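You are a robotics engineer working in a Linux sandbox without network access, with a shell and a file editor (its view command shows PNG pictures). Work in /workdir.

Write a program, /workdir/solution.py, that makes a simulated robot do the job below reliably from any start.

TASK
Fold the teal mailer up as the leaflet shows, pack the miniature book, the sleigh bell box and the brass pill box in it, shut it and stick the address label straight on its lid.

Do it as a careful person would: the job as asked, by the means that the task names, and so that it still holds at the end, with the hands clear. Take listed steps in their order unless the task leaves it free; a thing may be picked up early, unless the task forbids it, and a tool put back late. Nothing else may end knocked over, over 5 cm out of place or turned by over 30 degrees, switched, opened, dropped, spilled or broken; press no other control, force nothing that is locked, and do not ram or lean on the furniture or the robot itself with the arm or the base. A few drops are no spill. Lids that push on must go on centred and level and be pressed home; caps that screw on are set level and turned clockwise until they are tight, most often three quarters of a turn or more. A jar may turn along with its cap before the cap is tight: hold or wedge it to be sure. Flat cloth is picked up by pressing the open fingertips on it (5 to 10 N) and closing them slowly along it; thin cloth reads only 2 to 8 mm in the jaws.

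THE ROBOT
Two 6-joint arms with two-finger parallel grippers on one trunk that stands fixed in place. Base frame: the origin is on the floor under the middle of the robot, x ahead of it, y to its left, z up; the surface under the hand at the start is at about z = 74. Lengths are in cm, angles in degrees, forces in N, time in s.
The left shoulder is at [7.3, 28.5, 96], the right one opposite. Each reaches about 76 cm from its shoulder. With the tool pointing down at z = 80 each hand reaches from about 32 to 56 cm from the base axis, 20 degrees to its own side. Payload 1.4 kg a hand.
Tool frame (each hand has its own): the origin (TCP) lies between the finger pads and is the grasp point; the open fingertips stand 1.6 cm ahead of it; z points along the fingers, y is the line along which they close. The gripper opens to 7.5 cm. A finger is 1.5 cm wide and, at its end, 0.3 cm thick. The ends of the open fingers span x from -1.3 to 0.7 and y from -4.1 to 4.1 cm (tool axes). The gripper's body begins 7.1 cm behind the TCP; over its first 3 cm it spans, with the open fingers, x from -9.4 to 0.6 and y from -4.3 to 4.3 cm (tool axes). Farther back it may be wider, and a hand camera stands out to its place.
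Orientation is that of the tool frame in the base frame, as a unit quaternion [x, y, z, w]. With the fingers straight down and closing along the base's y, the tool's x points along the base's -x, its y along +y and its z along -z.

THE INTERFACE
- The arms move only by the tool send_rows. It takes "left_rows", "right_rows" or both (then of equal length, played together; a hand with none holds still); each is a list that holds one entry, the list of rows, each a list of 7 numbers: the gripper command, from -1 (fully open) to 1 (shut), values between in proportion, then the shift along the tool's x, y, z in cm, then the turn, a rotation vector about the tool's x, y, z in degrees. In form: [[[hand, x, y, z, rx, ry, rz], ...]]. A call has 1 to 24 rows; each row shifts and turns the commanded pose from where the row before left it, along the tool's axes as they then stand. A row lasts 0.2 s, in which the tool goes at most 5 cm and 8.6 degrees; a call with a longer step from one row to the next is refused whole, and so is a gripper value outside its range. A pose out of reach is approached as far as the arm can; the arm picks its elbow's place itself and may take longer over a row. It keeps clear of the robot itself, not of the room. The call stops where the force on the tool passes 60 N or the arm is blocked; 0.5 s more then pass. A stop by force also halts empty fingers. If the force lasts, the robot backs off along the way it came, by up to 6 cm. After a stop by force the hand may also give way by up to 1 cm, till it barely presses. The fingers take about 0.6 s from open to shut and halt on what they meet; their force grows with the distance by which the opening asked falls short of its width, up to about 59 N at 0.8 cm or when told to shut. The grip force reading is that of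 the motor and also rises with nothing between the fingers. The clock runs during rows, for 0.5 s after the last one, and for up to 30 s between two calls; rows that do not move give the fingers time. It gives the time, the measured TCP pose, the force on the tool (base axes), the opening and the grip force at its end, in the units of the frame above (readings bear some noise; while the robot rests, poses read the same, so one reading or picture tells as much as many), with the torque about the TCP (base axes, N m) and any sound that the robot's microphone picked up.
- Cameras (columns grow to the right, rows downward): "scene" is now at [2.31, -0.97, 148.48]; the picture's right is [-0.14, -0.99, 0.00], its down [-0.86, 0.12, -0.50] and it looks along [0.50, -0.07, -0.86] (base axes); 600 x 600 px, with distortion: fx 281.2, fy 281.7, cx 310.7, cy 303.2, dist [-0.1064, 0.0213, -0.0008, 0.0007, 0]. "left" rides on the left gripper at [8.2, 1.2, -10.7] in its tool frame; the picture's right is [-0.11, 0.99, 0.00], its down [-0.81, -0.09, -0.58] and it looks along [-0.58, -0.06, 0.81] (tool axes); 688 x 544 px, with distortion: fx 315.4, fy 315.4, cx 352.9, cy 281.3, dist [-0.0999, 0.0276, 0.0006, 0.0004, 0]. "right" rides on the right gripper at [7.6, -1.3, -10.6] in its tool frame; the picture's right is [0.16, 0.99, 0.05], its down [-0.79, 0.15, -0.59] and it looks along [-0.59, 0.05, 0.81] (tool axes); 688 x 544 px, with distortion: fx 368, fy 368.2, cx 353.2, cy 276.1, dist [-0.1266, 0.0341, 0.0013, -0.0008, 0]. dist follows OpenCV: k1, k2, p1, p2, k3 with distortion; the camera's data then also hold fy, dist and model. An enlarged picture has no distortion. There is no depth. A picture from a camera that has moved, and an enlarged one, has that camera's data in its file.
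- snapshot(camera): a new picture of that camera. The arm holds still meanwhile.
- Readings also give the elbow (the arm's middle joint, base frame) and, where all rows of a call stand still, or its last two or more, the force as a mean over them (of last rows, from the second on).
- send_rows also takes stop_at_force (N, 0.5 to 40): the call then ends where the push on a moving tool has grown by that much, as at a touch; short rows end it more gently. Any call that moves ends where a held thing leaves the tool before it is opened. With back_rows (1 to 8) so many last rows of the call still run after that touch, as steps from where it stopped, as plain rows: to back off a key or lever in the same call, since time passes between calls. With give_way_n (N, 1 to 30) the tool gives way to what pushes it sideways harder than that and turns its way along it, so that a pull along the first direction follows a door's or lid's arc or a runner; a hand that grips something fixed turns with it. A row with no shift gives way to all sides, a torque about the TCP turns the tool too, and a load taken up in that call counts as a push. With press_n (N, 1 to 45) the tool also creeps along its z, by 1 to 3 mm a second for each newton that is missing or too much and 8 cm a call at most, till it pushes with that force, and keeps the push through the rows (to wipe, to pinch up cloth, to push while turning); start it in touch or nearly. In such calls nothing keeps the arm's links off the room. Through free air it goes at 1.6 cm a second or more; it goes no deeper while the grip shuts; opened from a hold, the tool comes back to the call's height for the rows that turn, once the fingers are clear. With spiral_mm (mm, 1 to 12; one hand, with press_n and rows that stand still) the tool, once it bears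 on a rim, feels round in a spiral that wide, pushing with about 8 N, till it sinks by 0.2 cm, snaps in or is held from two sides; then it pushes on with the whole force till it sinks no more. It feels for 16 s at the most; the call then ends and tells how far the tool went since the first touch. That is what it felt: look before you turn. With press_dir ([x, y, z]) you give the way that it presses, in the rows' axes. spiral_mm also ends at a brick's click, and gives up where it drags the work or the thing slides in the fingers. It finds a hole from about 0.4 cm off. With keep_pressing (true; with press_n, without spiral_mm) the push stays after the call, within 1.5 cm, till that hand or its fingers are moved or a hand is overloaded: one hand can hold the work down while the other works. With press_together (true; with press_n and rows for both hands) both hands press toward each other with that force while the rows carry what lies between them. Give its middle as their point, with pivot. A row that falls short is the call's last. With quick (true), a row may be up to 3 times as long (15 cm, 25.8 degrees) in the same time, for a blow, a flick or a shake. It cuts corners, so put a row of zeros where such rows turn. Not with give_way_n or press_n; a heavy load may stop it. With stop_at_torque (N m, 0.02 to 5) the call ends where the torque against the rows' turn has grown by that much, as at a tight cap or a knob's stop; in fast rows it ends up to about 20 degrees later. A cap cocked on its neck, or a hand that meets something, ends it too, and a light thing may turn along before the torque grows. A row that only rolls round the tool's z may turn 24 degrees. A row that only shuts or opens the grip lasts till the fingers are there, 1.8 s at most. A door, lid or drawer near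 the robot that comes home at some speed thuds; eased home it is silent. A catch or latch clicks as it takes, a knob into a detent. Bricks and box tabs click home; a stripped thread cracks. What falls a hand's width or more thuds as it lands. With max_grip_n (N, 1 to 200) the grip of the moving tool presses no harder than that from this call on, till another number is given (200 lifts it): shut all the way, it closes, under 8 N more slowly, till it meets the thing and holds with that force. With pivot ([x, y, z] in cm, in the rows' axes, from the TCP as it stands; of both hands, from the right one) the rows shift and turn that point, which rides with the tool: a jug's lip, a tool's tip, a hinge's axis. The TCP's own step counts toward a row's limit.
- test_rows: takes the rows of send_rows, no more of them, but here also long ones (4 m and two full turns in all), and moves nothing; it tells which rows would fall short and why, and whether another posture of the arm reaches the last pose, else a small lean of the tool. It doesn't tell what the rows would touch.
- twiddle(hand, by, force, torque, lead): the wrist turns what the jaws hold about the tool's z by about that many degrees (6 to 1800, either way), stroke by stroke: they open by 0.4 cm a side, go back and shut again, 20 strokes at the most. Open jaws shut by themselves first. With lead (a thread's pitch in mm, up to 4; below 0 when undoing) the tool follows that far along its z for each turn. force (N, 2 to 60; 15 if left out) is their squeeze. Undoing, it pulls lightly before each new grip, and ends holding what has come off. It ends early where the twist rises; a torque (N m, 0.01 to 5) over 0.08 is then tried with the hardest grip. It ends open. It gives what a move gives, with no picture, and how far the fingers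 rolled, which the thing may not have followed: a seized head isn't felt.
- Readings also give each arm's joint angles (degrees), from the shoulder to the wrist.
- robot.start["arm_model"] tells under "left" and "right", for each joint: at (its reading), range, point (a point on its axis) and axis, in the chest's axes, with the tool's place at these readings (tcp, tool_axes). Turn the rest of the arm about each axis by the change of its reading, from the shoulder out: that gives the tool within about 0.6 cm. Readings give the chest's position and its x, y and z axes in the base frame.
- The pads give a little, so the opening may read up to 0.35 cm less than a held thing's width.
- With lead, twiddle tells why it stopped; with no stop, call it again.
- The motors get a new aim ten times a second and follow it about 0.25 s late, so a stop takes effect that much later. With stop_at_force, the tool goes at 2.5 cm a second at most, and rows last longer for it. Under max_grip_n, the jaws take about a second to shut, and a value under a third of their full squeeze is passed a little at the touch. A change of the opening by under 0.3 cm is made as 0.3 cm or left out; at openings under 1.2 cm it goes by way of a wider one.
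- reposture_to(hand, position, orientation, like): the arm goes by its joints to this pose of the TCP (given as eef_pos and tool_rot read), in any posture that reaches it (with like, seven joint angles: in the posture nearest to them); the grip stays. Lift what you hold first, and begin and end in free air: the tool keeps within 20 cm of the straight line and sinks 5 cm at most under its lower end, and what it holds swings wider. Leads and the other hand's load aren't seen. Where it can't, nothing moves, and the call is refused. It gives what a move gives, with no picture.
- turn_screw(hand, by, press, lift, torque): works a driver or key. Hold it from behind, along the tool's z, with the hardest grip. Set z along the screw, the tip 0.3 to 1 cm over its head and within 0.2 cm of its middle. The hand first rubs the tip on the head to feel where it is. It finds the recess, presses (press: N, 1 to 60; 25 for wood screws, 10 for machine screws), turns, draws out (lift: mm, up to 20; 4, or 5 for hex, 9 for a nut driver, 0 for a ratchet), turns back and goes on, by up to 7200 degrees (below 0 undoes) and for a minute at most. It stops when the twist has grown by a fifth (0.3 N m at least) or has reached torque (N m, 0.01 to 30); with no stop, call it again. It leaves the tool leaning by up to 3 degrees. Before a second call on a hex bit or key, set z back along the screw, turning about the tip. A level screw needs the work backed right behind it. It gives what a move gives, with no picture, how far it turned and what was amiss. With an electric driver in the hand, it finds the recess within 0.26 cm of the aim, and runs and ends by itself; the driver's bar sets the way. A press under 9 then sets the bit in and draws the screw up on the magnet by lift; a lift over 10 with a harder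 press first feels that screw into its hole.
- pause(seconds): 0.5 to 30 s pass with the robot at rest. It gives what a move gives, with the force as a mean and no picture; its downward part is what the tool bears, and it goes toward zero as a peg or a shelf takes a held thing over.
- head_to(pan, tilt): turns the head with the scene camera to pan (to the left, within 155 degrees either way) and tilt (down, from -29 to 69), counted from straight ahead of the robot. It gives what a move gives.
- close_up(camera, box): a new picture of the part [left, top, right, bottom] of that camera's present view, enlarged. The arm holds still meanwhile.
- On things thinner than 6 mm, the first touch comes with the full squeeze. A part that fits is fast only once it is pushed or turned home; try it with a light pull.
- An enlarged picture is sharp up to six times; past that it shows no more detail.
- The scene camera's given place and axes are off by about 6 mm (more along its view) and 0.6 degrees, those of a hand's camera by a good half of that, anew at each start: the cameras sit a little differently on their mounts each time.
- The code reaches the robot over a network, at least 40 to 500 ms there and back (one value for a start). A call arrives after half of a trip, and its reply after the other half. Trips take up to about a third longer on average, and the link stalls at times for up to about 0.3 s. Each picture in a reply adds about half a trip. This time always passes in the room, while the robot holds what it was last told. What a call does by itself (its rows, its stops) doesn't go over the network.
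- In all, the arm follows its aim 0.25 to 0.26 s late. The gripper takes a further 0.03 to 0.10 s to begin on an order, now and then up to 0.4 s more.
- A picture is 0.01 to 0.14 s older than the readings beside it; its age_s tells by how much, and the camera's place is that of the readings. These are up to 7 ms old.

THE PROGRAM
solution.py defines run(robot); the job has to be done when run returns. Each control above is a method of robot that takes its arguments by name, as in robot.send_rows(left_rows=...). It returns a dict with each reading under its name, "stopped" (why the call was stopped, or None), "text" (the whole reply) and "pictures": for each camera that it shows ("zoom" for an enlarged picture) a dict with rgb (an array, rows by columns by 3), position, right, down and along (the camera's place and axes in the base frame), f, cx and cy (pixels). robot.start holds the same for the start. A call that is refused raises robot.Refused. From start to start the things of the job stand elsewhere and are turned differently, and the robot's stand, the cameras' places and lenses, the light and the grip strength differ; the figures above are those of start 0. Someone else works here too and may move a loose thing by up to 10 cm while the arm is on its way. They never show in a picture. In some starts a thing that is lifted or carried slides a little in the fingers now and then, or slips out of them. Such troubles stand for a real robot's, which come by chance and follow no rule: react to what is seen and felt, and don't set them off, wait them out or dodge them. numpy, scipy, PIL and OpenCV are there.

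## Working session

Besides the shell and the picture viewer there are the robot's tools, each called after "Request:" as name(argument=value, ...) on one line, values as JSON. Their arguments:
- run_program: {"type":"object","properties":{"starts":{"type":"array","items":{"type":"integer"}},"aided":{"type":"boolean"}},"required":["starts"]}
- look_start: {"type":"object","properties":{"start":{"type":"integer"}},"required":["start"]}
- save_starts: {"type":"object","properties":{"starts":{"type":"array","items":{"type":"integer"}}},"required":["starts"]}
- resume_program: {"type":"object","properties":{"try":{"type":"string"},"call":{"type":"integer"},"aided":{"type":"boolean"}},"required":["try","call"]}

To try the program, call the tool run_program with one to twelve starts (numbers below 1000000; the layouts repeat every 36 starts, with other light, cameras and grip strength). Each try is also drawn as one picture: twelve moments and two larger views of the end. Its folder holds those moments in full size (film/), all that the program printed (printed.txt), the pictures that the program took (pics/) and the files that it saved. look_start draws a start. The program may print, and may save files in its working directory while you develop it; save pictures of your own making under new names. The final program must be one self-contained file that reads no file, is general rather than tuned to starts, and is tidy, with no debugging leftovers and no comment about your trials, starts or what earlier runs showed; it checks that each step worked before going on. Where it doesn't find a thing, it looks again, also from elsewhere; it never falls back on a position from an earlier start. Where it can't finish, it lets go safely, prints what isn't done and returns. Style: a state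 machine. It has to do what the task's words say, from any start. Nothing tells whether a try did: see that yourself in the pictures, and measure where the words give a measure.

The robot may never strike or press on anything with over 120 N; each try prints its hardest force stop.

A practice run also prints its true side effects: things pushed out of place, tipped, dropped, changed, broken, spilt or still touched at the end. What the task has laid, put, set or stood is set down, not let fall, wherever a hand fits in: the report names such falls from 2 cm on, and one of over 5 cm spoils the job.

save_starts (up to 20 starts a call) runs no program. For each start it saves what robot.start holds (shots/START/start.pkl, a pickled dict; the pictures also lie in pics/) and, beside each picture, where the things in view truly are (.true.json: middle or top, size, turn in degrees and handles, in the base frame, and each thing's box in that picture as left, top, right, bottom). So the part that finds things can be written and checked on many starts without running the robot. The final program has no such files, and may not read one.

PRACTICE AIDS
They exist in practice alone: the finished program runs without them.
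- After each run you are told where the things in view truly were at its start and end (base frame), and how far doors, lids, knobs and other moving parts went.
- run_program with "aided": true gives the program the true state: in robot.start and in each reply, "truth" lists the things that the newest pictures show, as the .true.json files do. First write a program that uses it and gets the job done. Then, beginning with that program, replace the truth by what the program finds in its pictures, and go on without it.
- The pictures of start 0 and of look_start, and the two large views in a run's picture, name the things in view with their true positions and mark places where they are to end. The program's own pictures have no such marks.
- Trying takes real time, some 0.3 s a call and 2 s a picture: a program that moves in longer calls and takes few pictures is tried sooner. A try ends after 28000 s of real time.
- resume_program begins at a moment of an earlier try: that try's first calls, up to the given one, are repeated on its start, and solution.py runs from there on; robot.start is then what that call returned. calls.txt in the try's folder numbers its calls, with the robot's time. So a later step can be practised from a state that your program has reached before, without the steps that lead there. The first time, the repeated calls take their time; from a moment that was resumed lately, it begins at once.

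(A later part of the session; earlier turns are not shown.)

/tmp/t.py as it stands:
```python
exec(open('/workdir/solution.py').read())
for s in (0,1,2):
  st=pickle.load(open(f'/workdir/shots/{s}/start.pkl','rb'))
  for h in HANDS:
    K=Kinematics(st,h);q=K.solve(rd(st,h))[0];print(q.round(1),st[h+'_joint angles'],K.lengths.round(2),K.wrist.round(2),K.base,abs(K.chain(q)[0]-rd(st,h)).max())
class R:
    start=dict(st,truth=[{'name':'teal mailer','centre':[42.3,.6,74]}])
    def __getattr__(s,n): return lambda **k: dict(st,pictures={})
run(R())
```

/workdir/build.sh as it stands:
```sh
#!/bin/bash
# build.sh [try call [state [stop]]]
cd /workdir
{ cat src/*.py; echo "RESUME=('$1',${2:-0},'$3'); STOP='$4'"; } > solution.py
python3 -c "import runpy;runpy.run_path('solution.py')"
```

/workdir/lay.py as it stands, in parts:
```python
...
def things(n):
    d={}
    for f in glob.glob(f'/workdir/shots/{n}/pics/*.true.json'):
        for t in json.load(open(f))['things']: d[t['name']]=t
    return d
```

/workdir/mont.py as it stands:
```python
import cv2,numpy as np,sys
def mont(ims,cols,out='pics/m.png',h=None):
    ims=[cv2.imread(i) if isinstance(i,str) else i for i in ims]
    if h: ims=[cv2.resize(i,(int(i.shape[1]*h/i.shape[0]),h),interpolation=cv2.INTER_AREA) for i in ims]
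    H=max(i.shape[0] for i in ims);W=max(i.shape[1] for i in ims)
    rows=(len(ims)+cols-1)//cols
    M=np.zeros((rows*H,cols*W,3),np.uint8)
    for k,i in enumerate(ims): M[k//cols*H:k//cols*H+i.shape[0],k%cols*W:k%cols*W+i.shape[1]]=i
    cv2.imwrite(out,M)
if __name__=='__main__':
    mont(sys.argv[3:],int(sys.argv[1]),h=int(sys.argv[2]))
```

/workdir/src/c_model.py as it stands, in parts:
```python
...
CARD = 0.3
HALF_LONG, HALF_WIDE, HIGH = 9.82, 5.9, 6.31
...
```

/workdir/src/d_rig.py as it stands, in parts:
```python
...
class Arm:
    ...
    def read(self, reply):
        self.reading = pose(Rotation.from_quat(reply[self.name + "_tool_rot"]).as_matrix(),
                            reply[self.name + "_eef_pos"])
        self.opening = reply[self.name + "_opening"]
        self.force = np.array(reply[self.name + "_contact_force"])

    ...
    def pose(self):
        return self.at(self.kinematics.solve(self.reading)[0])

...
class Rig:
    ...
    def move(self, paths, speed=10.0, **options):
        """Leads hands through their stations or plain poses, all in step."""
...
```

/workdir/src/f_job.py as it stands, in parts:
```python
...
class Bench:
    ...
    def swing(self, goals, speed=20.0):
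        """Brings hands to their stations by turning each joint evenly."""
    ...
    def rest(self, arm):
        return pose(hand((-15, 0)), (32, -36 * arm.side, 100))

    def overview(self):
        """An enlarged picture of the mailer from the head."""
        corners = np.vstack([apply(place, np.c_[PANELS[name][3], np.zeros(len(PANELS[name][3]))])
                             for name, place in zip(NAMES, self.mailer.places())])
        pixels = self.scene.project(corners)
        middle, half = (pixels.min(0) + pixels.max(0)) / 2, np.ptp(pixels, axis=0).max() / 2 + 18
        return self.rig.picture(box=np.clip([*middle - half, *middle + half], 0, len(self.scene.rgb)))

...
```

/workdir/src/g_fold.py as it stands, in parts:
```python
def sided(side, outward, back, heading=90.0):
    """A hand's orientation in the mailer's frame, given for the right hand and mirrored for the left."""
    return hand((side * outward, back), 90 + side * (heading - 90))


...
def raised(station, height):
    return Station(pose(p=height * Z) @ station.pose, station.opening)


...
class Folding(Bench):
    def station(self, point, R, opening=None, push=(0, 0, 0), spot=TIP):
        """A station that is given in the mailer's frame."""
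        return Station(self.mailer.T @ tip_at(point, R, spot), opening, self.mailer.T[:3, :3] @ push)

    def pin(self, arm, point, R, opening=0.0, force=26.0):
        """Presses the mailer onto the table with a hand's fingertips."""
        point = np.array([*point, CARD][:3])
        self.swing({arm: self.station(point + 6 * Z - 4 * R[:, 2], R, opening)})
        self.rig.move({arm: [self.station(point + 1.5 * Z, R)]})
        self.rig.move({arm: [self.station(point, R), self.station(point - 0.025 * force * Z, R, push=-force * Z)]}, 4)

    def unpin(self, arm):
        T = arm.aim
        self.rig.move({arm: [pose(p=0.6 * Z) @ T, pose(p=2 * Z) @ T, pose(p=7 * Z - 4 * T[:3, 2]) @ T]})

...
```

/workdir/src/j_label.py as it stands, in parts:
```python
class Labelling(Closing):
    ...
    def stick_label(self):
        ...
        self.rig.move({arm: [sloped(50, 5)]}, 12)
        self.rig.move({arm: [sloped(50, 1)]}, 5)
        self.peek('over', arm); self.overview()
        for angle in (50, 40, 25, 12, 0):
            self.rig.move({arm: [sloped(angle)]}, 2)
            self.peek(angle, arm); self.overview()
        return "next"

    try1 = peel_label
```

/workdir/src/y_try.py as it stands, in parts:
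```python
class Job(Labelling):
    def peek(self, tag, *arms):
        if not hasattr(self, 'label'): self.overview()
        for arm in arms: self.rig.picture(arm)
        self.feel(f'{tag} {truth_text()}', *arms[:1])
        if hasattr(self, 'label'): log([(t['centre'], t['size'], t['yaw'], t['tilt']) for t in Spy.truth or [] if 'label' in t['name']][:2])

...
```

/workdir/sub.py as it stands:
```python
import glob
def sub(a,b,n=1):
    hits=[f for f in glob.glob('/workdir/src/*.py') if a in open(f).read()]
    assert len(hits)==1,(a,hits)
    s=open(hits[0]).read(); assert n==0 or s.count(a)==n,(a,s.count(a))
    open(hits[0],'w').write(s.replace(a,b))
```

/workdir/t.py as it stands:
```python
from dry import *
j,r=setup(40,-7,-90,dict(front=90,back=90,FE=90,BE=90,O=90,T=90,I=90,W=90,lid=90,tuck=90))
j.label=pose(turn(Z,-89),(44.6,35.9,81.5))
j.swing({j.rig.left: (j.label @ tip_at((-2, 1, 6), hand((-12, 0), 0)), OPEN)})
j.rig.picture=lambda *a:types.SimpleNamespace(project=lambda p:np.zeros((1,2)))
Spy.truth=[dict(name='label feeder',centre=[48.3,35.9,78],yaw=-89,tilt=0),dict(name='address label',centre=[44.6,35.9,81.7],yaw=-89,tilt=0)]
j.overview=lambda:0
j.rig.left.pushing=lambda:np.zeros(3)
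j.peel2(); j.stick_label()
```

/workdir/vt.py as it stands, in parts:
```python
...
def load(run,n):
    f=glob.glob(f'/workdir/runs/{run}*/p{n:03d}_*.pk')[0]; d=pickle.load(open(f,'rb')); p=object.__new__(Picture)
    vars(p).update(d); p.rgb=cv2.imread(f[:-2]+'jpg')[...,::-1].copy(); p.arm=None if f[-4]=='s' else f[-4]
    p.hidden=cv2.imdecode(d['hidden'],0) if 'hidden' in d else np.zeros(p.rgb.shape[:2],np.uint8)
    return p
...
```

```bash
cd /workdir && ./ll 50
```

```text
12:01:52
runs/067_start15
[468] STATE peel2 cpu 0.39
[471] scooped lid=91 | [-39.52   2.72   8.39] [ 0.6 -1.3  2.4] 4.0 [-0.1 35.6]
[471] [([44.6, 35.9, 82.5], -89.0, 0), ([48.3, 35.9, 78.0], -89.0, 0)]
[472] tip [ 3.42 -1.91  0.5 ] 0.03
[474] ('peel', 6) lid=91 | [-39.74   2.24   8.29] [0.3 1.2 0.8] 0.03 [ 3.9 36.9]
[474] [([44.9, 36.1, 83.1], -89.0, 0), ([48.6, 35.9, 78.0], -89.0, 0)]
[474] tip [ 3.34 -1.83  0.79] 0.03 [ 1.2  -0.25  0.81]
[476] ('peel', 12) lid=91 | [-39.86   2.29   8.56] [-0.3  2.4  0.9] 0.05 [ 8.5 36.9]
[476] [([44.9, 36.2, 83.3], -89.0, 1), ([48.6, 36.0, 78.0], -89.0, 0)]
[476] tip [ 3.22 -1.79  1.06] 0.05 [2.38 0.28 0.92]
[478] ('peel', 18) lid=91 | [-40.03   2.31   8.88] [-0.6  3.9  0.1] 0.03 [12.8 37.3]
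[478] [([44.9, 36.2, 83.5], -89.0, 4), ([48.6, 36.0, 78.0], -89.0, 0)]
[478] tip [ 3.06 -1.76  1.38] 0.03 [3.85 0.67 0.11]
[480] lifted lid=91 | [-39.55  -0.77  16.63] [-0.1  1.1 -1.3] 0.03 [-0.3 37. ]
[480] [([40.7, 35.8, 88.6], -84.0, 59), ([48.6, 36.0, 78.0], -89.0, 0)]
[481] STATE stick_label cpu 0.62
[482] TEXT ['left hand out of reach, approached as far as the arm can: row 11 (row 11: the arm would meet the other arm; short by 2.5 cm and 0.0 degrees)']
[482] Traceback (most recent call last):
  File "solution.py", line 1508, in run
    state = getattr(job, state)()
  File "solution.py", line 1422, in stick_label
    self.rig.move({arm: [sloped(50, 5)]}, 12)
  File "solution.py", line 372, in move
    return self.follow({arm: track[1:] for arm, track in tracks.items()}, options)
  File "solution.py", line 395, in follow
    raise Trouble(f"a move was cut short ({reply['stopped']})")
<run_path>.Trouble: a move was cut short (None)
```

```bash
cd /workdir && python3 -c "
import pickle
s,d=pickle.load(open('runs/067_start15/ck481.pkl','rb'))
print(d['rig']['right']['aim'].round(1), d['rig']['left']['aim'].round(1))"; python3 mont.py 3 380 runs/067_start15/p47[148]_l.jpg runs/067_start15/p480_l.jpg $(ls runs/067_start15/film/* | tail -2)
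```

```text
[[-1.  -0.1  0.1 45.7]
 [ 0.1  0.6  0.8 17.1]
 [-0.1  0.8 -0.6 86.2]
 [ 0.   0.   0.   1. ]] [[-0.   0.8  0.6 37.8]
 [ 1.   0.   0.  32.6]
 [ 0.   0.6 -0.8 92.4]
 [ 0.   0.   0.   1. ]]
```

View /workdir/pics/m.png

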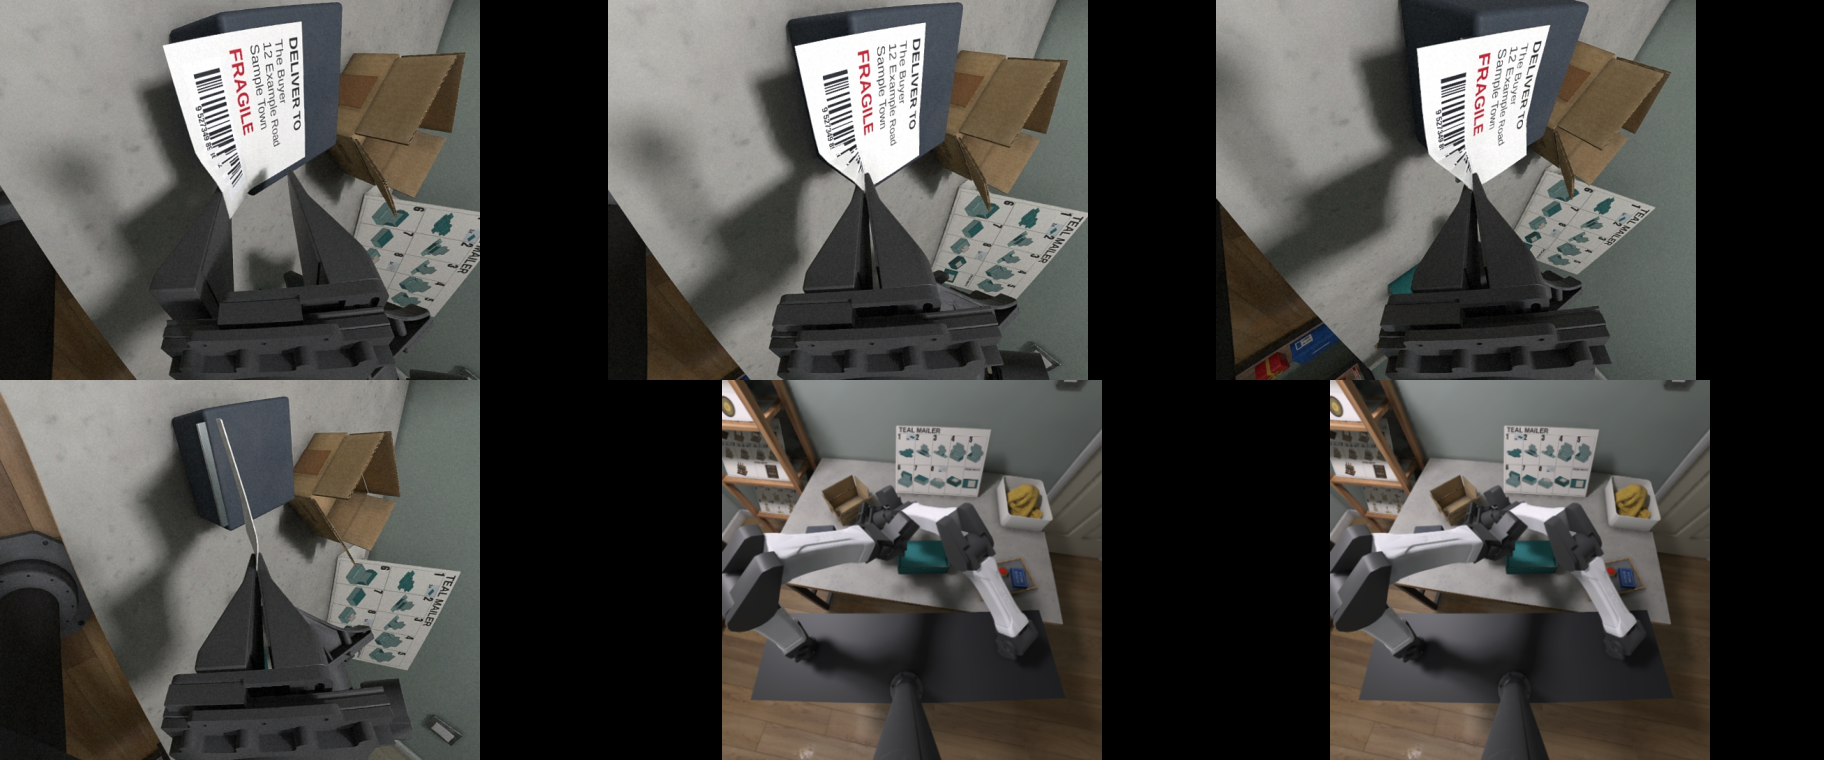

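```bash
cd /workdir && python3 - <<'E'
from sub import sub
sub("        bend, flip, u = 50, 1, 3.3\n","        bend, flip, u = 50, 1, 3.3\n        self.swing({self.rig.right: self.rest(self.rig.right)})\n")
E
./build.sh 044_start15 468 peel2 next
```

```text
(no output)
```

Request:
resume_program(try="044_start15", call=468, aided=true)

```text
start 15: the program ran to its end; ended at 993 s after 36 calls; force stops 0; side effects: order label is still touched; picture: runs/068_start15/film.png
truly, at the start (base frame, cm): teal mailer middle [42.3, 0.6, 74.4], turned -102.0 degrees; miniature book middle [30.2, -32.8, 75.7], turned 15.0 degrees; teal mailer inside top [42.7, 0.6, 74.5], turned -102.0 degrees; sleigh bell box middle [31.5, -45.4, 75.8], turned -6.0 degrees; brass pill box middle [34.5, -39.5, 75.7], turned -63.0 degrees; address label middle [44.6, 35.9, 81.7], turned -89.0 degrees; order tray middle [32.0, -39.6, 74.9], turned -169.0 degrees; teal mailer right inner wall middle [38.1, -18.8, 74.4], turned to 0.0 degrees (shut 90.0, open 0.0); label feeder middle [48.3, 35.9, 78.0], turned -89.0 degrees; teal mailer right wall top middle [38.8, -15.5, 74.4], turned to 0.0 degrees (shut 90.0, open 0.0); teal mailer right front ear middle [31.0, -9.3, 74.4], turned to -0.0 degrees (shut 90.0, open 0.0); teal mailer right outer wall middle [39.6, -12.1, 74.4], turned to -0.0 degrees (shut 90.0, open 0.0); teal mailer left inner wall middle [46.5, 20.1, 74.4], turned to 0.0 degrees (shut 90.0, open 0.0); teal mailer right back ear middle [48.5, -13.1, 74.4], turned to 0.0 degrees (shut 90.0, open 0.0); teal mailer left front ear middle [36.2, 14.4, 74.4], turned to -0.0 degrees (shut 90.0, open 0.0); mailing carton left flap middle [62.1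, 33.3, 83.6], turned to 7.0 degrees (shut -90.0, open 60.0)
truly, at the end (base frame, cm): miniature book middle [30.2, -32.8, 75.7], turned 15.0 degrees; sleigh bell box middle [31.5, -45.4, 75.8], turned -6.0 degrees; brass pill box middle [34.5, -39.5, 75.7], turned -63.0 degrees; address label middle [41.3, -6.9, 81.9], turned -90.0 degrees; teal mailer lid middle [40.8, -7.2, 80.6], turned to 91.2 degrees (shut 90.0, open 0.0); teal mailer tuck flap middle [35.1, -7.2, 77.6], turned to 88.4 degrees (shut 90.0, open 0.0); teal mailer front wall middle [34.8, -7.2, 77.7], turned to 89.4 degrees (shut 90.0, open 0.0); teal mailer right wall top middle [40.8, -16.8, 80.8], turned to 93.7 degrees (shut 90.0, open 0.0); teal mailer right lid wing middle [40.8, -15.7, 78.3], turned to 96.7 degrees (shut 90.0, open 0.0); teal mailer right inner wall middle [40.7, -16.4, 77.7], turned to 85.6 degrees (shut 90.0, open 0.0); teal mailer right outer wall middle [40.7, -17.1, 77.7], turned to 89.6 degrees (shut 90.0, open 0.0); teal mailer back wall middle [46.6, -7.2, 77.6], turned to 90.9 degrees (shut 90.0, open 0.0); teal mailer left lid wing middle [40.8, 1.3, 78.2], turned to 94.6 degrees (shut 90.0, open 0.0); teal mailer left wall top middle [40.8, 2.3, 80.8], turned to 93.4 degrees (shut 90.0, open 0.0); teal mailer left inner wall middle [40.7, 1.9, 77.7], turned to 85.9 degrees (shut 90.0, open 0.0); teal mailer left outer wall middle [40.7, 2.6, 77.7], turned to 89.6 degrees (shut 90.0, open 0.0)
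truly, parts that move: teal mailer right inner wall turns from 90 (shut) to 0 (open) degrees: 0 at the start, 0 to 85.6 on the way, 85.6 at the end; teal mailer right wall top turns from 90 (shut) to 0 (open) degrees: 0 at the start, 0 to 93.7 on the way, 93.7 at the end; teal mailer right front ear turns from 90 (shut) to 0 (open) degrees: -0 at the start, -0 to 89.5 on the way, 89.5 at the end; teal mailer right outer wall turns from 90 (shut) to 0 (open) degrees: -0 at the start, -0 to 89.6 on the way, 89.6 at the end; teal mailer left inner wall turns from 90 (shut) to 0 (open) degrees: 0 at the start, 0 to 85.9 on the way, 85.9 at the end; teal mailer right back ear turns from 90 (shut) to 0 (open) degrees: 0 at the start, 0 to 0 on the way, 0 at the end; teal mailer left front ear turns from 90 (shut) to 0 (open) degrees: -0 at the start, -0 to -0 on the way, -0 at the end; mailing carton left flap turns from -90 (shut) to 60 (open) degrees: 7 at the start, 7 to 7 on the way, 7 at the end
```

```bash
cd /workdir && ./ll 18; ls runs/068_start15
```

```text
12:04:27
runs/068_start15
[481] [([44.8, 36.3, 83.6], -89.0, 4), ([48.5, 36.0, 78.0], -89.0, 0)]
[481] tip [ 2.95 -1.75  1.47] 0.07 [3.54 1.42 1.29]
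[483] lifted lid=91 | [-39.63  -0.78  16.56] [ 0.1 -0.1 -0.1] 0.05 [-0.2 37. ]
[483] [([40.6, 36.0, 88.6], -84.0, 59), ([48.5, 36.0, 78.0], -89.0, 0)]
[484] STATE stick_label cpu 0.65
[487] over lid=91 tuck=88 Wl=95 Wr=97 @40.6,-7.2,-90 | [ 3.54  0.43 12.67] [ 0.4  0.3 -0.2] 0.05 [-0.2 37. ]
[487] [([42.2, -7.2, 84.8], -85.0, 56)]
[490] 50 lid=91 tuck=88 Wr=97 @40.8,-7.2,-90 | [ 3.66  0.47 11.83] [ 0.7  0.9 -0.6] 0.05 [-0.1 37. ]
[490] [([42.6, -7.2, 84.3], -88.0, 48)]
[493] 40 lid=91 tuck=88 @40.8,-7.2,-90 | [ 3.44 -0.35 10.63] [0.9 0.4 0.1] 0.05 [-0.7 36.8]
[493] [([42.2, -6.9, 83.7], -88.0, 34)]
[496] 25 lid=91 tuck=88 Wl=95 | [ 3.43 -1.11  9.26] [ 0.6 -0.1  0.4] 0.05 [-0.5 36.9]
[496] [([41.6, -6.8, 83.0], -89.0, 22)]
[499] 12 lid=91 tuck=88 Wl=95 | [ 3.39 -1.47  8.33] [ 0.7  0.5 -0.2] 0.05 [-0.4 36.8]
[499] [([41.3, -6.8, 82.6], -89.0, 14)]
[502] 0 lid=91 tuck=88 Wl=95 | [ 3.52 -1.62  7.12] [ 0.7  0.8 -0.4] 0.05 [-0.3 36.9]
[502] [([41.3, -6.9, 81.8], -89.0, 1)]
[504] END next
calls.txt
ck484.pkl
ck504.pkl
film
film.png
log.txt
p472_l.jpg
p472_l.pk
p475_l.jpg
p475_l.pk
p477_l.jpg
p477_l.pk
p479_l.jpg
p479_l.pk
p481_l.jpg
p481_l.pk
p483_l.jpg
p483_l.pk
p487_l.jpg
p487_l.pk
p488_s.jpg
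p488_s.pk
p490_l.jpg
p490_l.pk
p491_s.jpg
p491_s.pk
p493_l.jpg
p493_l.pk
p494_s.jpg
p494_s.pk
p496_l.jpg
p496_l.pk
p497_s.jpg
p497_s.pk
p499_l.jpg
p499_l.pk
p500_s.jpg
p500_s.pk
p502_l.jpg
p502_l.pk
p503_s.jpg
p503_s.pk
pics
printed.txt
solution.py
```

```bash
cd /workdir && python3 mont.py 3 360 runs/068_start15/p{487,493,502}_l.jpg runs/068_start15/p{488,494,503}_s.jpg
```

```text
(no output)
```

View /workdir/pics/m.png

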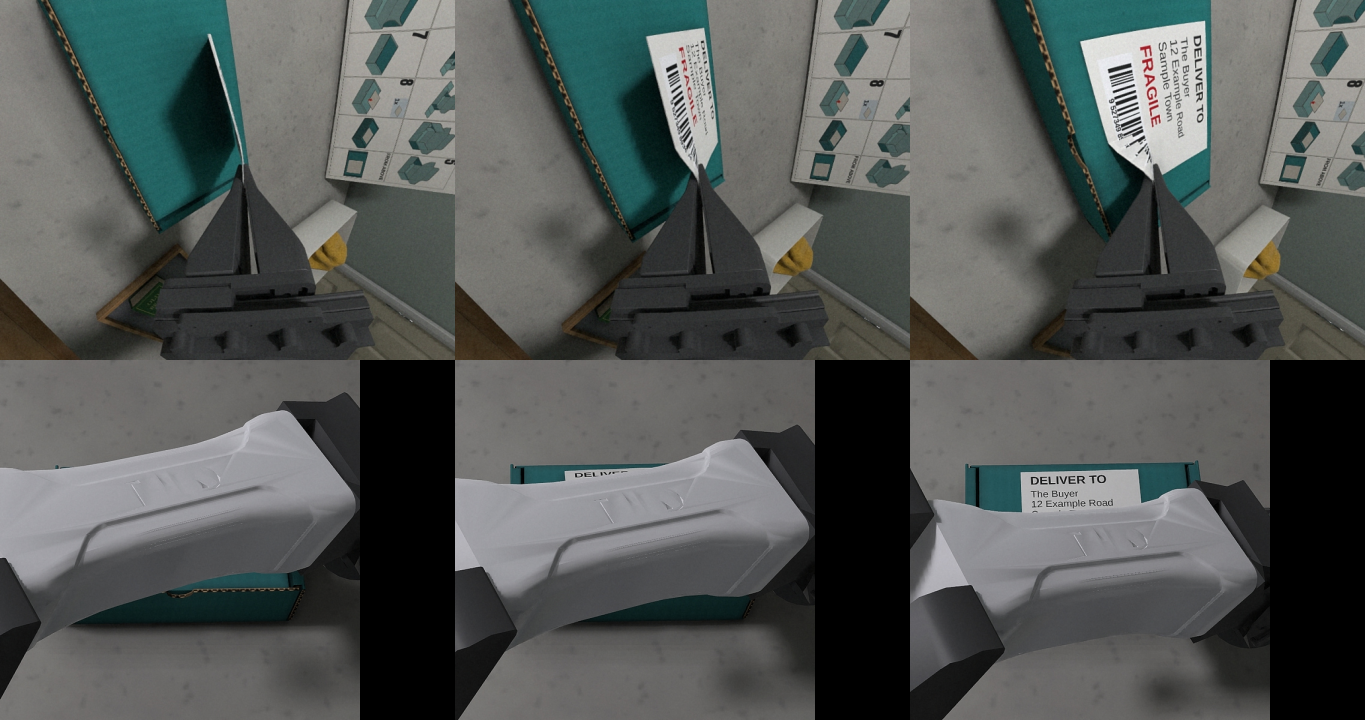

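```bash
cd /workdir && python3 - <<'E'
from sub import sub
sub('''    try1 = peel_label''','''    def press_label(self):
        left, right, (v, z) = self.rig.left, self.rig.right, self.held
        at = partial(self.on_label, self.mailer.T @ pose(p=(0, 0.2, HIGH + CARD)))
        self.pin(right, (0.5, 1.2, HIGH + CARD), sided(1, 40, 15, 150), force=5)
        self.peek('pinned', left)
        self.rig.move({left: [at(v, z, 2.0)] * 4}, 3)
        self.peek('opened', left)
        self.rig.move({left: [at(v - 2, z + 0.5, 4.0)]}, 3)
        self.peek('back', left)
        self.rig.move({left: [at(v - 5, z + 1, 4.0), at(v - 6, 6)]}, 3)
        self.peek('away', left)
        self.swing({left: self.rest(left)})
        self.unpin(right)
        self.swing({right: self.rest(right)})
        self.overview(); self.peek('free')
        R = sided(1, 10, -15)
        for u, w in product((-3.3, 0, 3.3), (3.1, 0, -3.1)):
            up, down = (self.station((u, w + 0.4, HIGH + CARD + h), R, 0.0, -f * Z) for h, f in ((1.5, 0), (-0.3, 4)))
            if (u, w) == (-3.3, 3.1): self.swing({right: raised(up, 4)})
            self.rig.move({right: [up, down, down, down, up]}, 4)
        self.rig.move({right: [raised(up, 4)]})
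        self.swing({right: self.rest(right)})
        self.overview(); self.peek('pressed')
        return "next"

    try1 = peel_label''')
t=open('t.py').read().replace("j.stick_label()","j.stick_label(); j.press_label()")
open('t.py','w').write(t)
E
./build.sh 068_start15 504 press_label next; python3 t.py
```

```text
press_label:1434>pin:930 hh=2.4(cmd fing/fing)
press_label:1436 hh=0.8(cmd fing/fing)
press_label:1438 hh=1.2(cmd fing/fing)
press_label:1440 hh=1.6(cmd j5/upper)
```

```bash
cd /workdir && python3 - <<'E'
from sub import sub
sub("self.pin(right, (0.5, 1.2, HIGH + CARD), sided(1, 40, 15, 150), force=5)","self.pin(right, (0, 3.2, HIGH + CARD), sided(1, 35, 20, 150), force=5)")
sub("at(v - 5, z + 1, 4.0), at(v - 6, 6)","at(v - 4, z + 1, 4.0), at(v - 4, 6)")
E
./build.sh 068_start15 504 press_label next; python3 t.py
```

```text
press_label:1440 hh=-1.0(cmd j5/upper)
press_label:1442 hh=0.6(cmd j5/upper)Traceback (most recent call last):
  File "/workdir/t.py", line 9, in <module>
    j.peel2(); j.stick_label(); j.press_label()
                                ~~~~~~~~~~~~~^^
  File "solution.py", line 1443, in press_label
    self.unpin(right)
    ~~~~~~~~~~^^^^^^^
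  File "solution.py", line 934, in unpin
    self.rig.move({arm: [pose(p=0.6 * Z) @ T, pose(p=2 * Z) @ T, pose(p=7 * Z - 4 * T[:3, 2]) @ T]})
    ~~~~~~~~~~~~~^^^^^^^^^^^^^^^^^^^^^^^^^^^^^^^^^^^^^^^^^^^^^^^^^^^^^^^^^^^^^^^^^^^^^^^^^^^^^^^^^^^
  File "solution.py", line 372, in move
    return self.follow({arm: track[1:] for arm, track in tracks.items()}, options)
           ~~~~~~~~~~~^^^^^^^^^^^^^^^^^^^^^^^^^^^^^^^^^^^^^^^^^^^^^^^^^^^^^^^^^^^^
  File "solution.py", line 379, in follow
    raise Trouble(f"the {arm.name} hand cannot reach along its path (joints {worst[0].round()})")
S.Trouble: the right hand cannot reach along its path (joints [ 17.  64.  27. 100. -39. -47.])
```

Request:
resume_program(try="068_start15", call=504, aided=true)

```text
start 15: the program ran to its end; ended at 998 s after 2 calls; force stops 0; side effects: order label is still touched; picture: runs/069_start15/film.png
truly, at the start (base frame, cm): teal mailer middle [42.3, 0.6, 74.4], turned -102.0 degrees; miniature book middle [30.2, -32.8, 75.7], turned 15.0 degrees; teal mailer inside top [42.7, 0.6, 74.5], turned -102.0 degrees; sleigh bell box middle [31.5, -45.4, 75.8], turned -6.0 degrees; brass pill box middle [34.5, -39.5, 75.7], turned -63.0 degrees; address label middle [44.6, 35.9, 81.7], turned -89.0 degrees; order tray middle [32.0, -39.6, 74.9], turned -169.0 degrees; teal mailer right inner wall middle [38.1, -18.8, 74.4], turned to 0.0 degrees (shut 90.0, open 0.0); label feeder middle [48.3, 35.9, 78.0], turned -89.0 degrees; teal mailer right wall top middle [38.8, -15.5, 74.4], turned to 0.0 degrees (shut 90.0, open 0.0); teal mailer right front ear middle [31.0, -9.3, 74.4], turned to -0.0 degrees (shut 90.0, open 0.0); teal mailer right outer wall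 middle [39.6, -12.1, 74.4], turned to -0.0 degrees (shut 90.0, open 0.0); teal mailer left inner wall middle [46.5, 20.1, 74.4], turned to 0.0 degrees (shut 90.0, open 0.0); teal mailer right back ear middle [48.5, -13.1, 74.4], turned to 0.0 degrees (shut 90.0, open 0.0); teal mailer left front ear middle [36.2, 14.4, 74.4], turned to -0.0 degrees (shut 90.0, open 0.0); mailing carton left flap middle [62.1, 33.3, 83.6], turned to 7.0 degrees (shut -90.0, open 60.0)
truly, at the end (base frame, cm): miniature book middle [30.2, -32.8, 75.7], turned 15.0 degrees; sleigh bell box middle [31.5, -45.4, 75.8], turned -6.0 degrees; brass pill box middle [34.5, -39.5, 75.7], turned -63.0 degrees; address label middle [41.3, -6.9, 81.8], turned -89.0 degrees; teal mailer lid middle [40.8, -7.3, 80.6], turned to 91.2 degrees (shut 90.0, open 0.0); teal mailer tuck flap middle [35.1, -7.3, 77.6], turned to 88.4 degrees (shut 90.0, open 0.0); teal mailer front wall middle [34.8, -7.3, 77.6], turned to 89.4 degrees (shut 90.0, open 0.0); teal mailer right wall top middle [40.8, -16.8, 80.7], turned to 93.7 degrees (shut 90.0, open 0.0); teal mailer right lid wing middle [40.9, -15.7, 78.2], turned to 96.7 degrees (shut 90.0, open 0.0); teal mailer right inner wall middle [40.8, -16.4, 77.6], turned to 85.6 degrees (shut 90.0, open 0.0); teal mailer back wall middle [46.6, -7.2, 77.7], turned to 90.9 degrees (shut 90.0, open 0.0); teal mailer right outer wall middle [40.8, -17.1, 77.6], turned to 89.6 degrees (shut 90.0, open 0.0); teal mailer right back ear middle [44.1, -16.7, 77.4], turned to 89.5 degrees (shut 90.0, open 0.0); teal mailer left wall top middle [40.7, 2.3, 80.9], turned to 93.4 degrees (shut 90.0, open 0.0); teal mailer left inner wall middle [40.7, 1.9, 77.7],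 turned to 85.9 degrees (shut 90.0, open 0.0); teal mailer left outer wall middle [40.7, 2.6, 77.7], turned to 89.6 degrees (shut 90.0, open 0.0)
truly, parts that move: teal mailer right inner wall turns from 90 (shut) to 0 (open) degrees: 0 at the start, 0 to 85.6 on the way, 85.6 at the end; teal mailer right wall top turns from 90 (shut) to 0 (open) degrees: 0 at the start, 0 to 93.7 on the way, 93.7 at the end; teal mailer right front ear turns from 90 (shut) to 0 (open) degrees: -0 at the start, -0 to -0 on the way, -0 at the end; teal mailer right outer wall turns from 90 (shut) to 0 (open) degrees: -0 at the start, -0 to 89.6 on the way, 89.6 at the end; teal mailer left inner wall turns from 90 (shut) to 0 (open) degrees: 0 at the start, 0 to 85.9 on the way, 85.9 at the end; teal mailer right back ear turns from 90 (shut) to 0 (open) degrees: 0 at the start, 0 to 89.5 on the way, 89.5 at the end; teal mailer left front ear turns from 90 (shut) to 0 (open) degrees: -0 at the start, -0 to -0 on the way, -0 at the end; mailing carton left flap turns from -90 (shut) to 60 (open) degrees: 7 at the start, 7 to 7 on the way, 7 at the end
```

```bash
cd /workdir && ./ll 22; python3 mont.py 3 360 runs/069_start15/p*.jpg
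```

```text
12:07:33
runs/069_start15
[504] STATE press_label cpu 0.48
[506] TEXT ['right hand out of reach, approached as far as the arm can: row 3 (row 3: the arm would meet the other arm; short by 0.4 cm and 1.0 degrees)']
[506] Traceback (most recent call last):
  File "solution.py", line 1534, in run
    state = getattr(job, state)()
  File "solution.py", line 1434, in press_label
    self.pin(right, (0, 3.2, HIGH + CARD), sided(1, 35, 20, 150), force=5)
  File "solution.py", line 929, in pin
    self.rig.move({arm: [self.station(point + 1.5 * Z, R)]})
  File "solution.py", line 372, in move
    return self.follow({arm: track[1:] for arm, track in tracks.items()}, options)
  File "solution.py", line 395, in follow
    raise Trouble(f"a move was cut short ({reply['stopped']})")
<run_path>.Trouble: a move was cut short (None)[ WARN:0@0.010] global loadsave.cpp:275 findDecoder imread_('runs/069_start15/p*.jpg'): can't open/read file: check file path/integrity
Traceback (most recent call last):
  File "/workdir/mont.py", line 11, in <module>
    mont(sys.argv[3:],int(sys.argv[1]),h=int(sys.argv[2]))
    ~~~~^^^^^^^^^^^^^^^^^^^^^^^^^^^^^^^^^^^^^^^^^^^^^^^^^^
  File "/workdir/mont.py", line 4, in mont
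    if h: ims=[cv2.resize(i,(int(i.shape[1]*h/i.shape[0]),h),interpolation=cv2.INTER_AREA) for i in ims]
                                 ^^^^^^^
AttributeError: 'NoneType' object has no attribute 'shape'
```

View /workdir/pics/m.png

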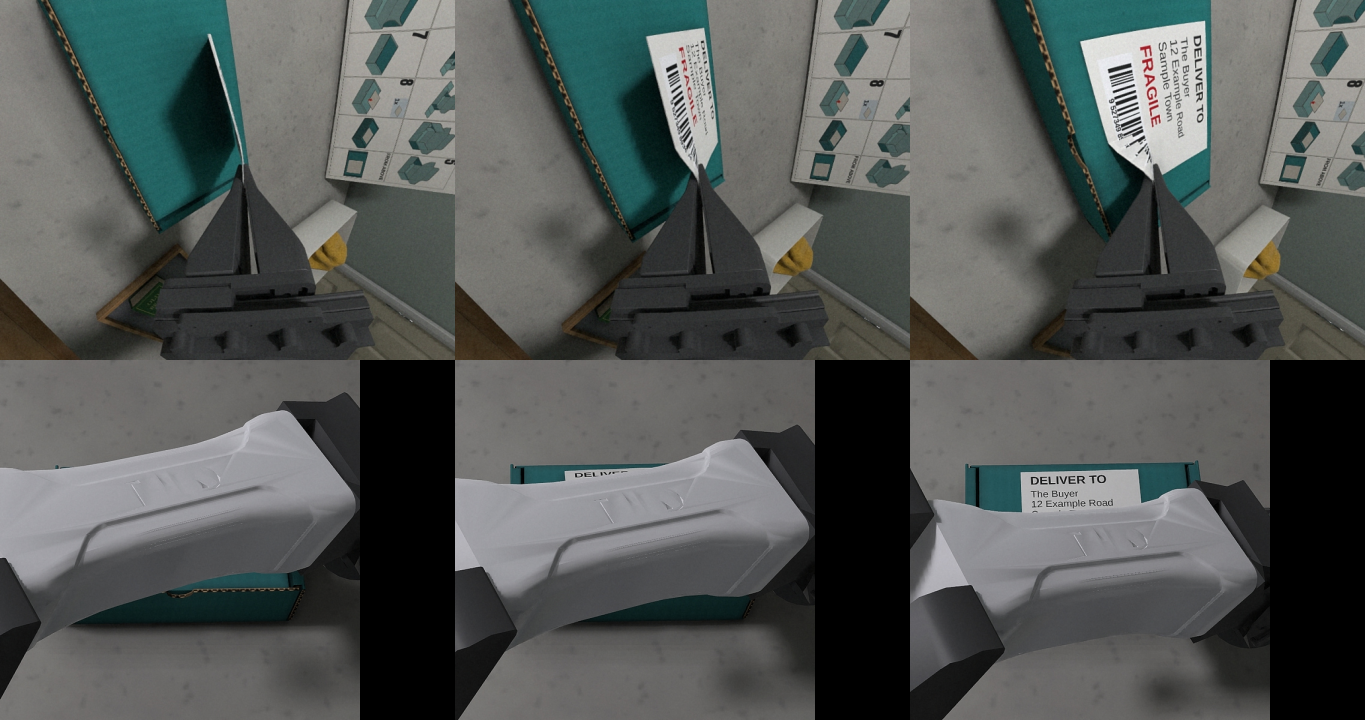

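```bash
cd /workdir && python3 - <<'E'
from sub import sub
sub("""        self.pin(right, (0, 3.2, HIGH + CARD), sided(1, 35, 20, 150), force=5)
        self.peek('pinned', left)
""","")
sub("""        self.unpin(right)
        self.swing({right: self.rest(right)})
        self.overview(); self.peek('free')""","""        self.overview(); self.peek('free')""")
E
./build.sh 068_start15 504 press_label next; python3 t.py
```

```text
(no output)
```

Request:
resume_program(try="068_start15", call=504, aided=true)

```text
start 15: the program ran to its end; ended at 1046 s after 22 calls; force stops 0; side effects: none; picture: runs/070_start15/film.png
truly, at the start (base frame, cm): teal mailer middle [42.3, 0.6, 74.4], turned -102.0 degrees; miniature book middle [30.2, -32.8, 75.7], turned 15.0 degrees; teal mailer inside top [42.7, 0.6, 74.5], turned -102.0 degrees; sleigh bell box middle [31.5, -45.4, 75.8], turned -6.0 degrees; brass pill box middle [34.5, -39.5, 75.7], turned -63.0 degrees; address label middle [44.6, 35.9, 81.7], turned -89.0 degrees; order tray middle [32.0, -39.6, 74.9], turned -169.0 degrees; teal mailer right inner wall middle [38.1, -18.8, 74.4], turned to 0.0 degrees (shut 90.0, open 0.0); label feeder middle [48.3, 35.9, 78.0], turned -89.0 degrees; teal mailer right wall top middle [38.8, -15.5, 74.4], turned to 0.0 degrees (shut 90.0, open 0.0); teal mailer right front ear middle [31.0, -9.3, 74.4], turned to -0.0 degrees (shut 90.0, open 0.0); teal mailer right outer wall middle [39.6, -12.1, 74.4], turned to -0.0 degrees (shut 90.0, open 0.0); teal mailer left inner wall middle [46.5, 20.1, 74.4], turned to 0.0 degrees (shut 90.0, open 0.0); teal mailer right back ear middle [48.5, -13.1, 74.4], turned to 0.0 degrees (shut 90.0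, open 0.0); teal mailer left front ear middle [36.2, 14.4, 74.4], turned to -0.0 degrees (shut 90.0, open 0.0); mailing carton left flap middle [62.1, 33.3, 83.6], turned to 7.0 degrees (shut -90.0, open 60.0)
truly, at the end (base frame, cm): teal mailer middle [37.9, -7.9, 74.4], turned -94.0 degrees; miniature book middle [30.2, -32.8, 75.7], turned 15.0 degrees; sleigh bell box middle [31.5, -45.4, 75.8], turned -6.0 degrees; brass pill box middle [34.5, -39.5, 75.7], turned -63.0 degrees; address label middle [38.4, -7.7, 80.7], turned -94.0 degrees; order tray middle [32.0, -39.6, 74.9], turned -169.0 degrees; label feeder middle [48.5, 36.0, 78.0], turned -89.0 degrees; teal mailer right wall top middle [37.1, -17.4, 80.7], turned to 93.7 degrees (shut 90.0, open 0.0); teal mailer right outer wall middle [37.1, -17.7, 77.6], turned to 89.6 degrees (shut 90.0, open 0.0); teal mailer right front ear middle [33.8, -17.1, 77.4], turned to 89.5 degrees (shut 90.0, open 0.0); teal mailer right inner wall middle [37.2, -17.0, 77.6], turned to 85.6 degrees (shut 90.0, open 0.0); teal mailer right lid wing middle [37.3, -16.3, 78.1], turned to 96.7 degrees (shut 90.0, open 0.0); teal mailer lid middle [37.9, -7.9, 80.5], turned to 91.5 degrees (shut 90.0, open 0.0); mailing carton left flap middle [63.9, 32.8, 83.6], turned to 7.0 degrees (shut -90.0, open 60.0); teal mailer front wall middle [31.9, -7.4, 77.5], turned to 89.4 degrees (shut 90.0, open 0.0); teal mailer tuck flap middle [32.3, -7.5, 77.4], turned to 88.1 degrees (shut 90.0, open 0.0)
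truly, parts that move: teal mailer right inner wall turns from 90 (shut) to 0 (open) degrees: 0 at the start, 0 to 85.6 on the way, 85.6 at the end; teal mailer right wall top turns from 90 (shut) to 0 (open) degrees: 0 at the start, 0 to 93.7 on the way, 93.7 at the end; teal mailer right front ear turns from 90 (shut) to 0 (open) degrees: -0 at the start, -0 to 89.5 on the way, 89.5 at the end; teal mailer right outer wall turns from 90 (shut) to 0 (open) degrees: -0 at the start, -0 to 89.6 on the way, 89.6 at the end; teal mailer left inner wall turns from 90 (shut) to 0 (open) degrees: 0 at the start, 0 to 85.9 on the way, 85.9 at the end; teal mailer right back ear turns from 90 (shut) to 0 (open) degrees: 0 at the start, 0 to 0 on the way, 0 at the end; teal mailer left front ear turns from 90 (shut) to 0 (open) degrees: -0 at the start, -0 to 89.9 on the way, 89.9 at the end; mailing carton left flap turns from -90 (shut) to 60 (open) degrees: 7 at the start, 7 to 7 on the way, 7 at the end
```

```bash
cd /workdir && ./ll 22; python3 mont.py 3 360 runs/070_start15/p*.jpg
```

```text
12:09:28
runs/070_start15
[504] STATE press_label cpu 0.39
[506] opened lid=91 tuck=88 Wr=97 | [ 3.55 -0.89  7.67] [ 0.6  0.1 -0.1] 1.97 [-0.2 37. ]
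[506] [([41.1, -7.1, 81.7], -90.0, 2)]
[508] back lid=91 tuck=88 Wr=97 | [ 3.34 -1.99  8.52] [ 0.  -0.7  0.7] 4.0 [-0.2 36.9]
[508] [([39.6, -7.0, 81.8], -93.0, 2)]
[510] away lid=91 tuck=89 Wl=94 Wr=97 | [ 3.51 -5.6  12.49] [-0.1 -0.7  0.4] 0.0 [ 0.1 37. ]
[510] [([37.9, -8.1, 80.8], -94.0, 2)]
[512] free lid=91 tuck=89 Wr=97 @37.4,-8.3,-95
[512] [([37.9, -8.1, 80.8], -94.0, 2), ([48.5, 36.0, 78.0], -89.0, 0)]
[525] pressed lid=92 tuck=88 Wr=97 @37.9,-7.9,-94
[525] [([38.4, -7.7, 80.7], -94.0, 2), ([48.5, 36.0, 78.0], -89.0, 0)]
[526] END next
```

View /workdir/pics/m.png

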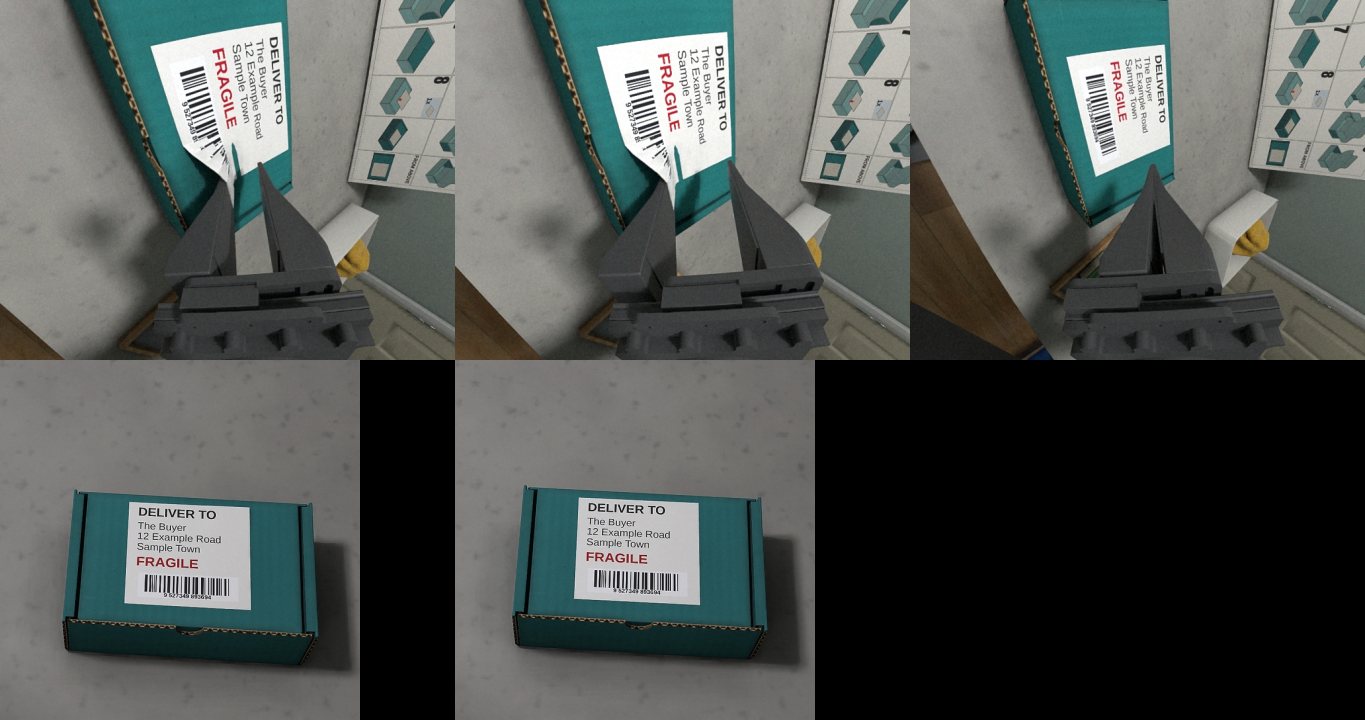

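```bash
cd /workdir && cat lay.py | head -20; ls shots | tr '\n' ' '; cat > it.py <<'E'
import numpy as np,os,io,contextlib
with contextlib.redirect_stdout(io.StringIO()):
    from lay import things
def R(a): a=np.radians(a); return np.array([[np.cos(a),-np.sin(a)],[np.sin(a),np.cos(a)]])
def sd(t,p):
    q=(p-np.array(t['centre'][:2]))@R(t['yaw'])
    if 'pill' in t['name']: return np.linalg.norm(q,axis=1)-t['size'][0]/2
    d=abs(q)-np.array(t['size'][:2])/2
    return np.linalg.norm(np.maximum(d,0),axis=1)+np.minimum(d.max(1),0)
for n in sorted(map(int,os.listdir('shots'))):
    T=things(n); its=[T[k] for k in ('miniature book','sleigh bell box','brass pill box') if k in T]; s=f'{n:3d}'
    for t in its:
        s+=f" | {t['centre'][0]:.0f},{t['centre'][1]:.0f} t{t['tilt']}"
        if 'pill' in t['name']: continue
        k=int(t['size'][1]<t['size'][0]); ax=R(t['yaw'])[:,k]; lg=R(t['yaw'])[:,1-k]
        P=np.array([np.array(t['centre'][:2])+sg*ax*t['size'][k]/2+l*lg for sg in(-1,1) for l in(-1,0,1)])
        s+=f" a{(np.degrees(np.arctan2(lg[1],lg[0]))+90)%180-90:4.0f} g{min(sd(o,P).min() for o in its if o is not t):.1f} r{-sd(T['order tray'],P).max():.1f}"
    print(s)
E
python3 it.py
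```

```text
import json,glob
def things(n):
    d={}
    for f in glob.glob(f'/workdir/shots/{n}/pics/*.true.json'):
        for t in json.load(open(f))['things']: d[t['name']]=t
    return d
0 1 10 11 12 13 14 15 16 17 18 19 2 20 21 22 23 24 25 26 27 28 29 3 30 31 32 33 34 35 4 5 6 7 8 9   0 | 42,-52 t0 a  46 g3.4 r1.0 | 35,-39 t0 a  21 g4.3 r1.3 | 36,-47 t0
  1 | 23,-36 t0 a  59 g3.5 r2.5 | 33,-48 t0 a  46 g3.4 r1.5 | 25,-44 t0
  2 | 27,-33 t0 a  27 g1.8 r1.9 | 34,-44 t0 a  20 g2.1 r1.6 | 31,-38 t0
  3 | 35,-36 t0 a  85 g1.3 r2.2 | 49,-38 t0 a  63 g3.4 r2.4 | 41,-35 t0
  4 | 50,-41 t0 a -43 g4.1 r1.8 | 40,-30 t0 a  15 g4.0 r2.2 | 43,-39 t0Traceback (most recent call last):
  File "/workdir/it.py", line 17, in <module>
    s+=f" a{(np.degrees(np.arctan2(lg[1],lg[0]))+90)%180-90:4.0f} g{min(sd(o,P).min() for o in its if o is not t):.1f} r{-sd(T['order tray'],P).max():.1f}"
                                                                                                                             ~^^^^^^^^^^^^^^
KeyError: 'order tray'
```

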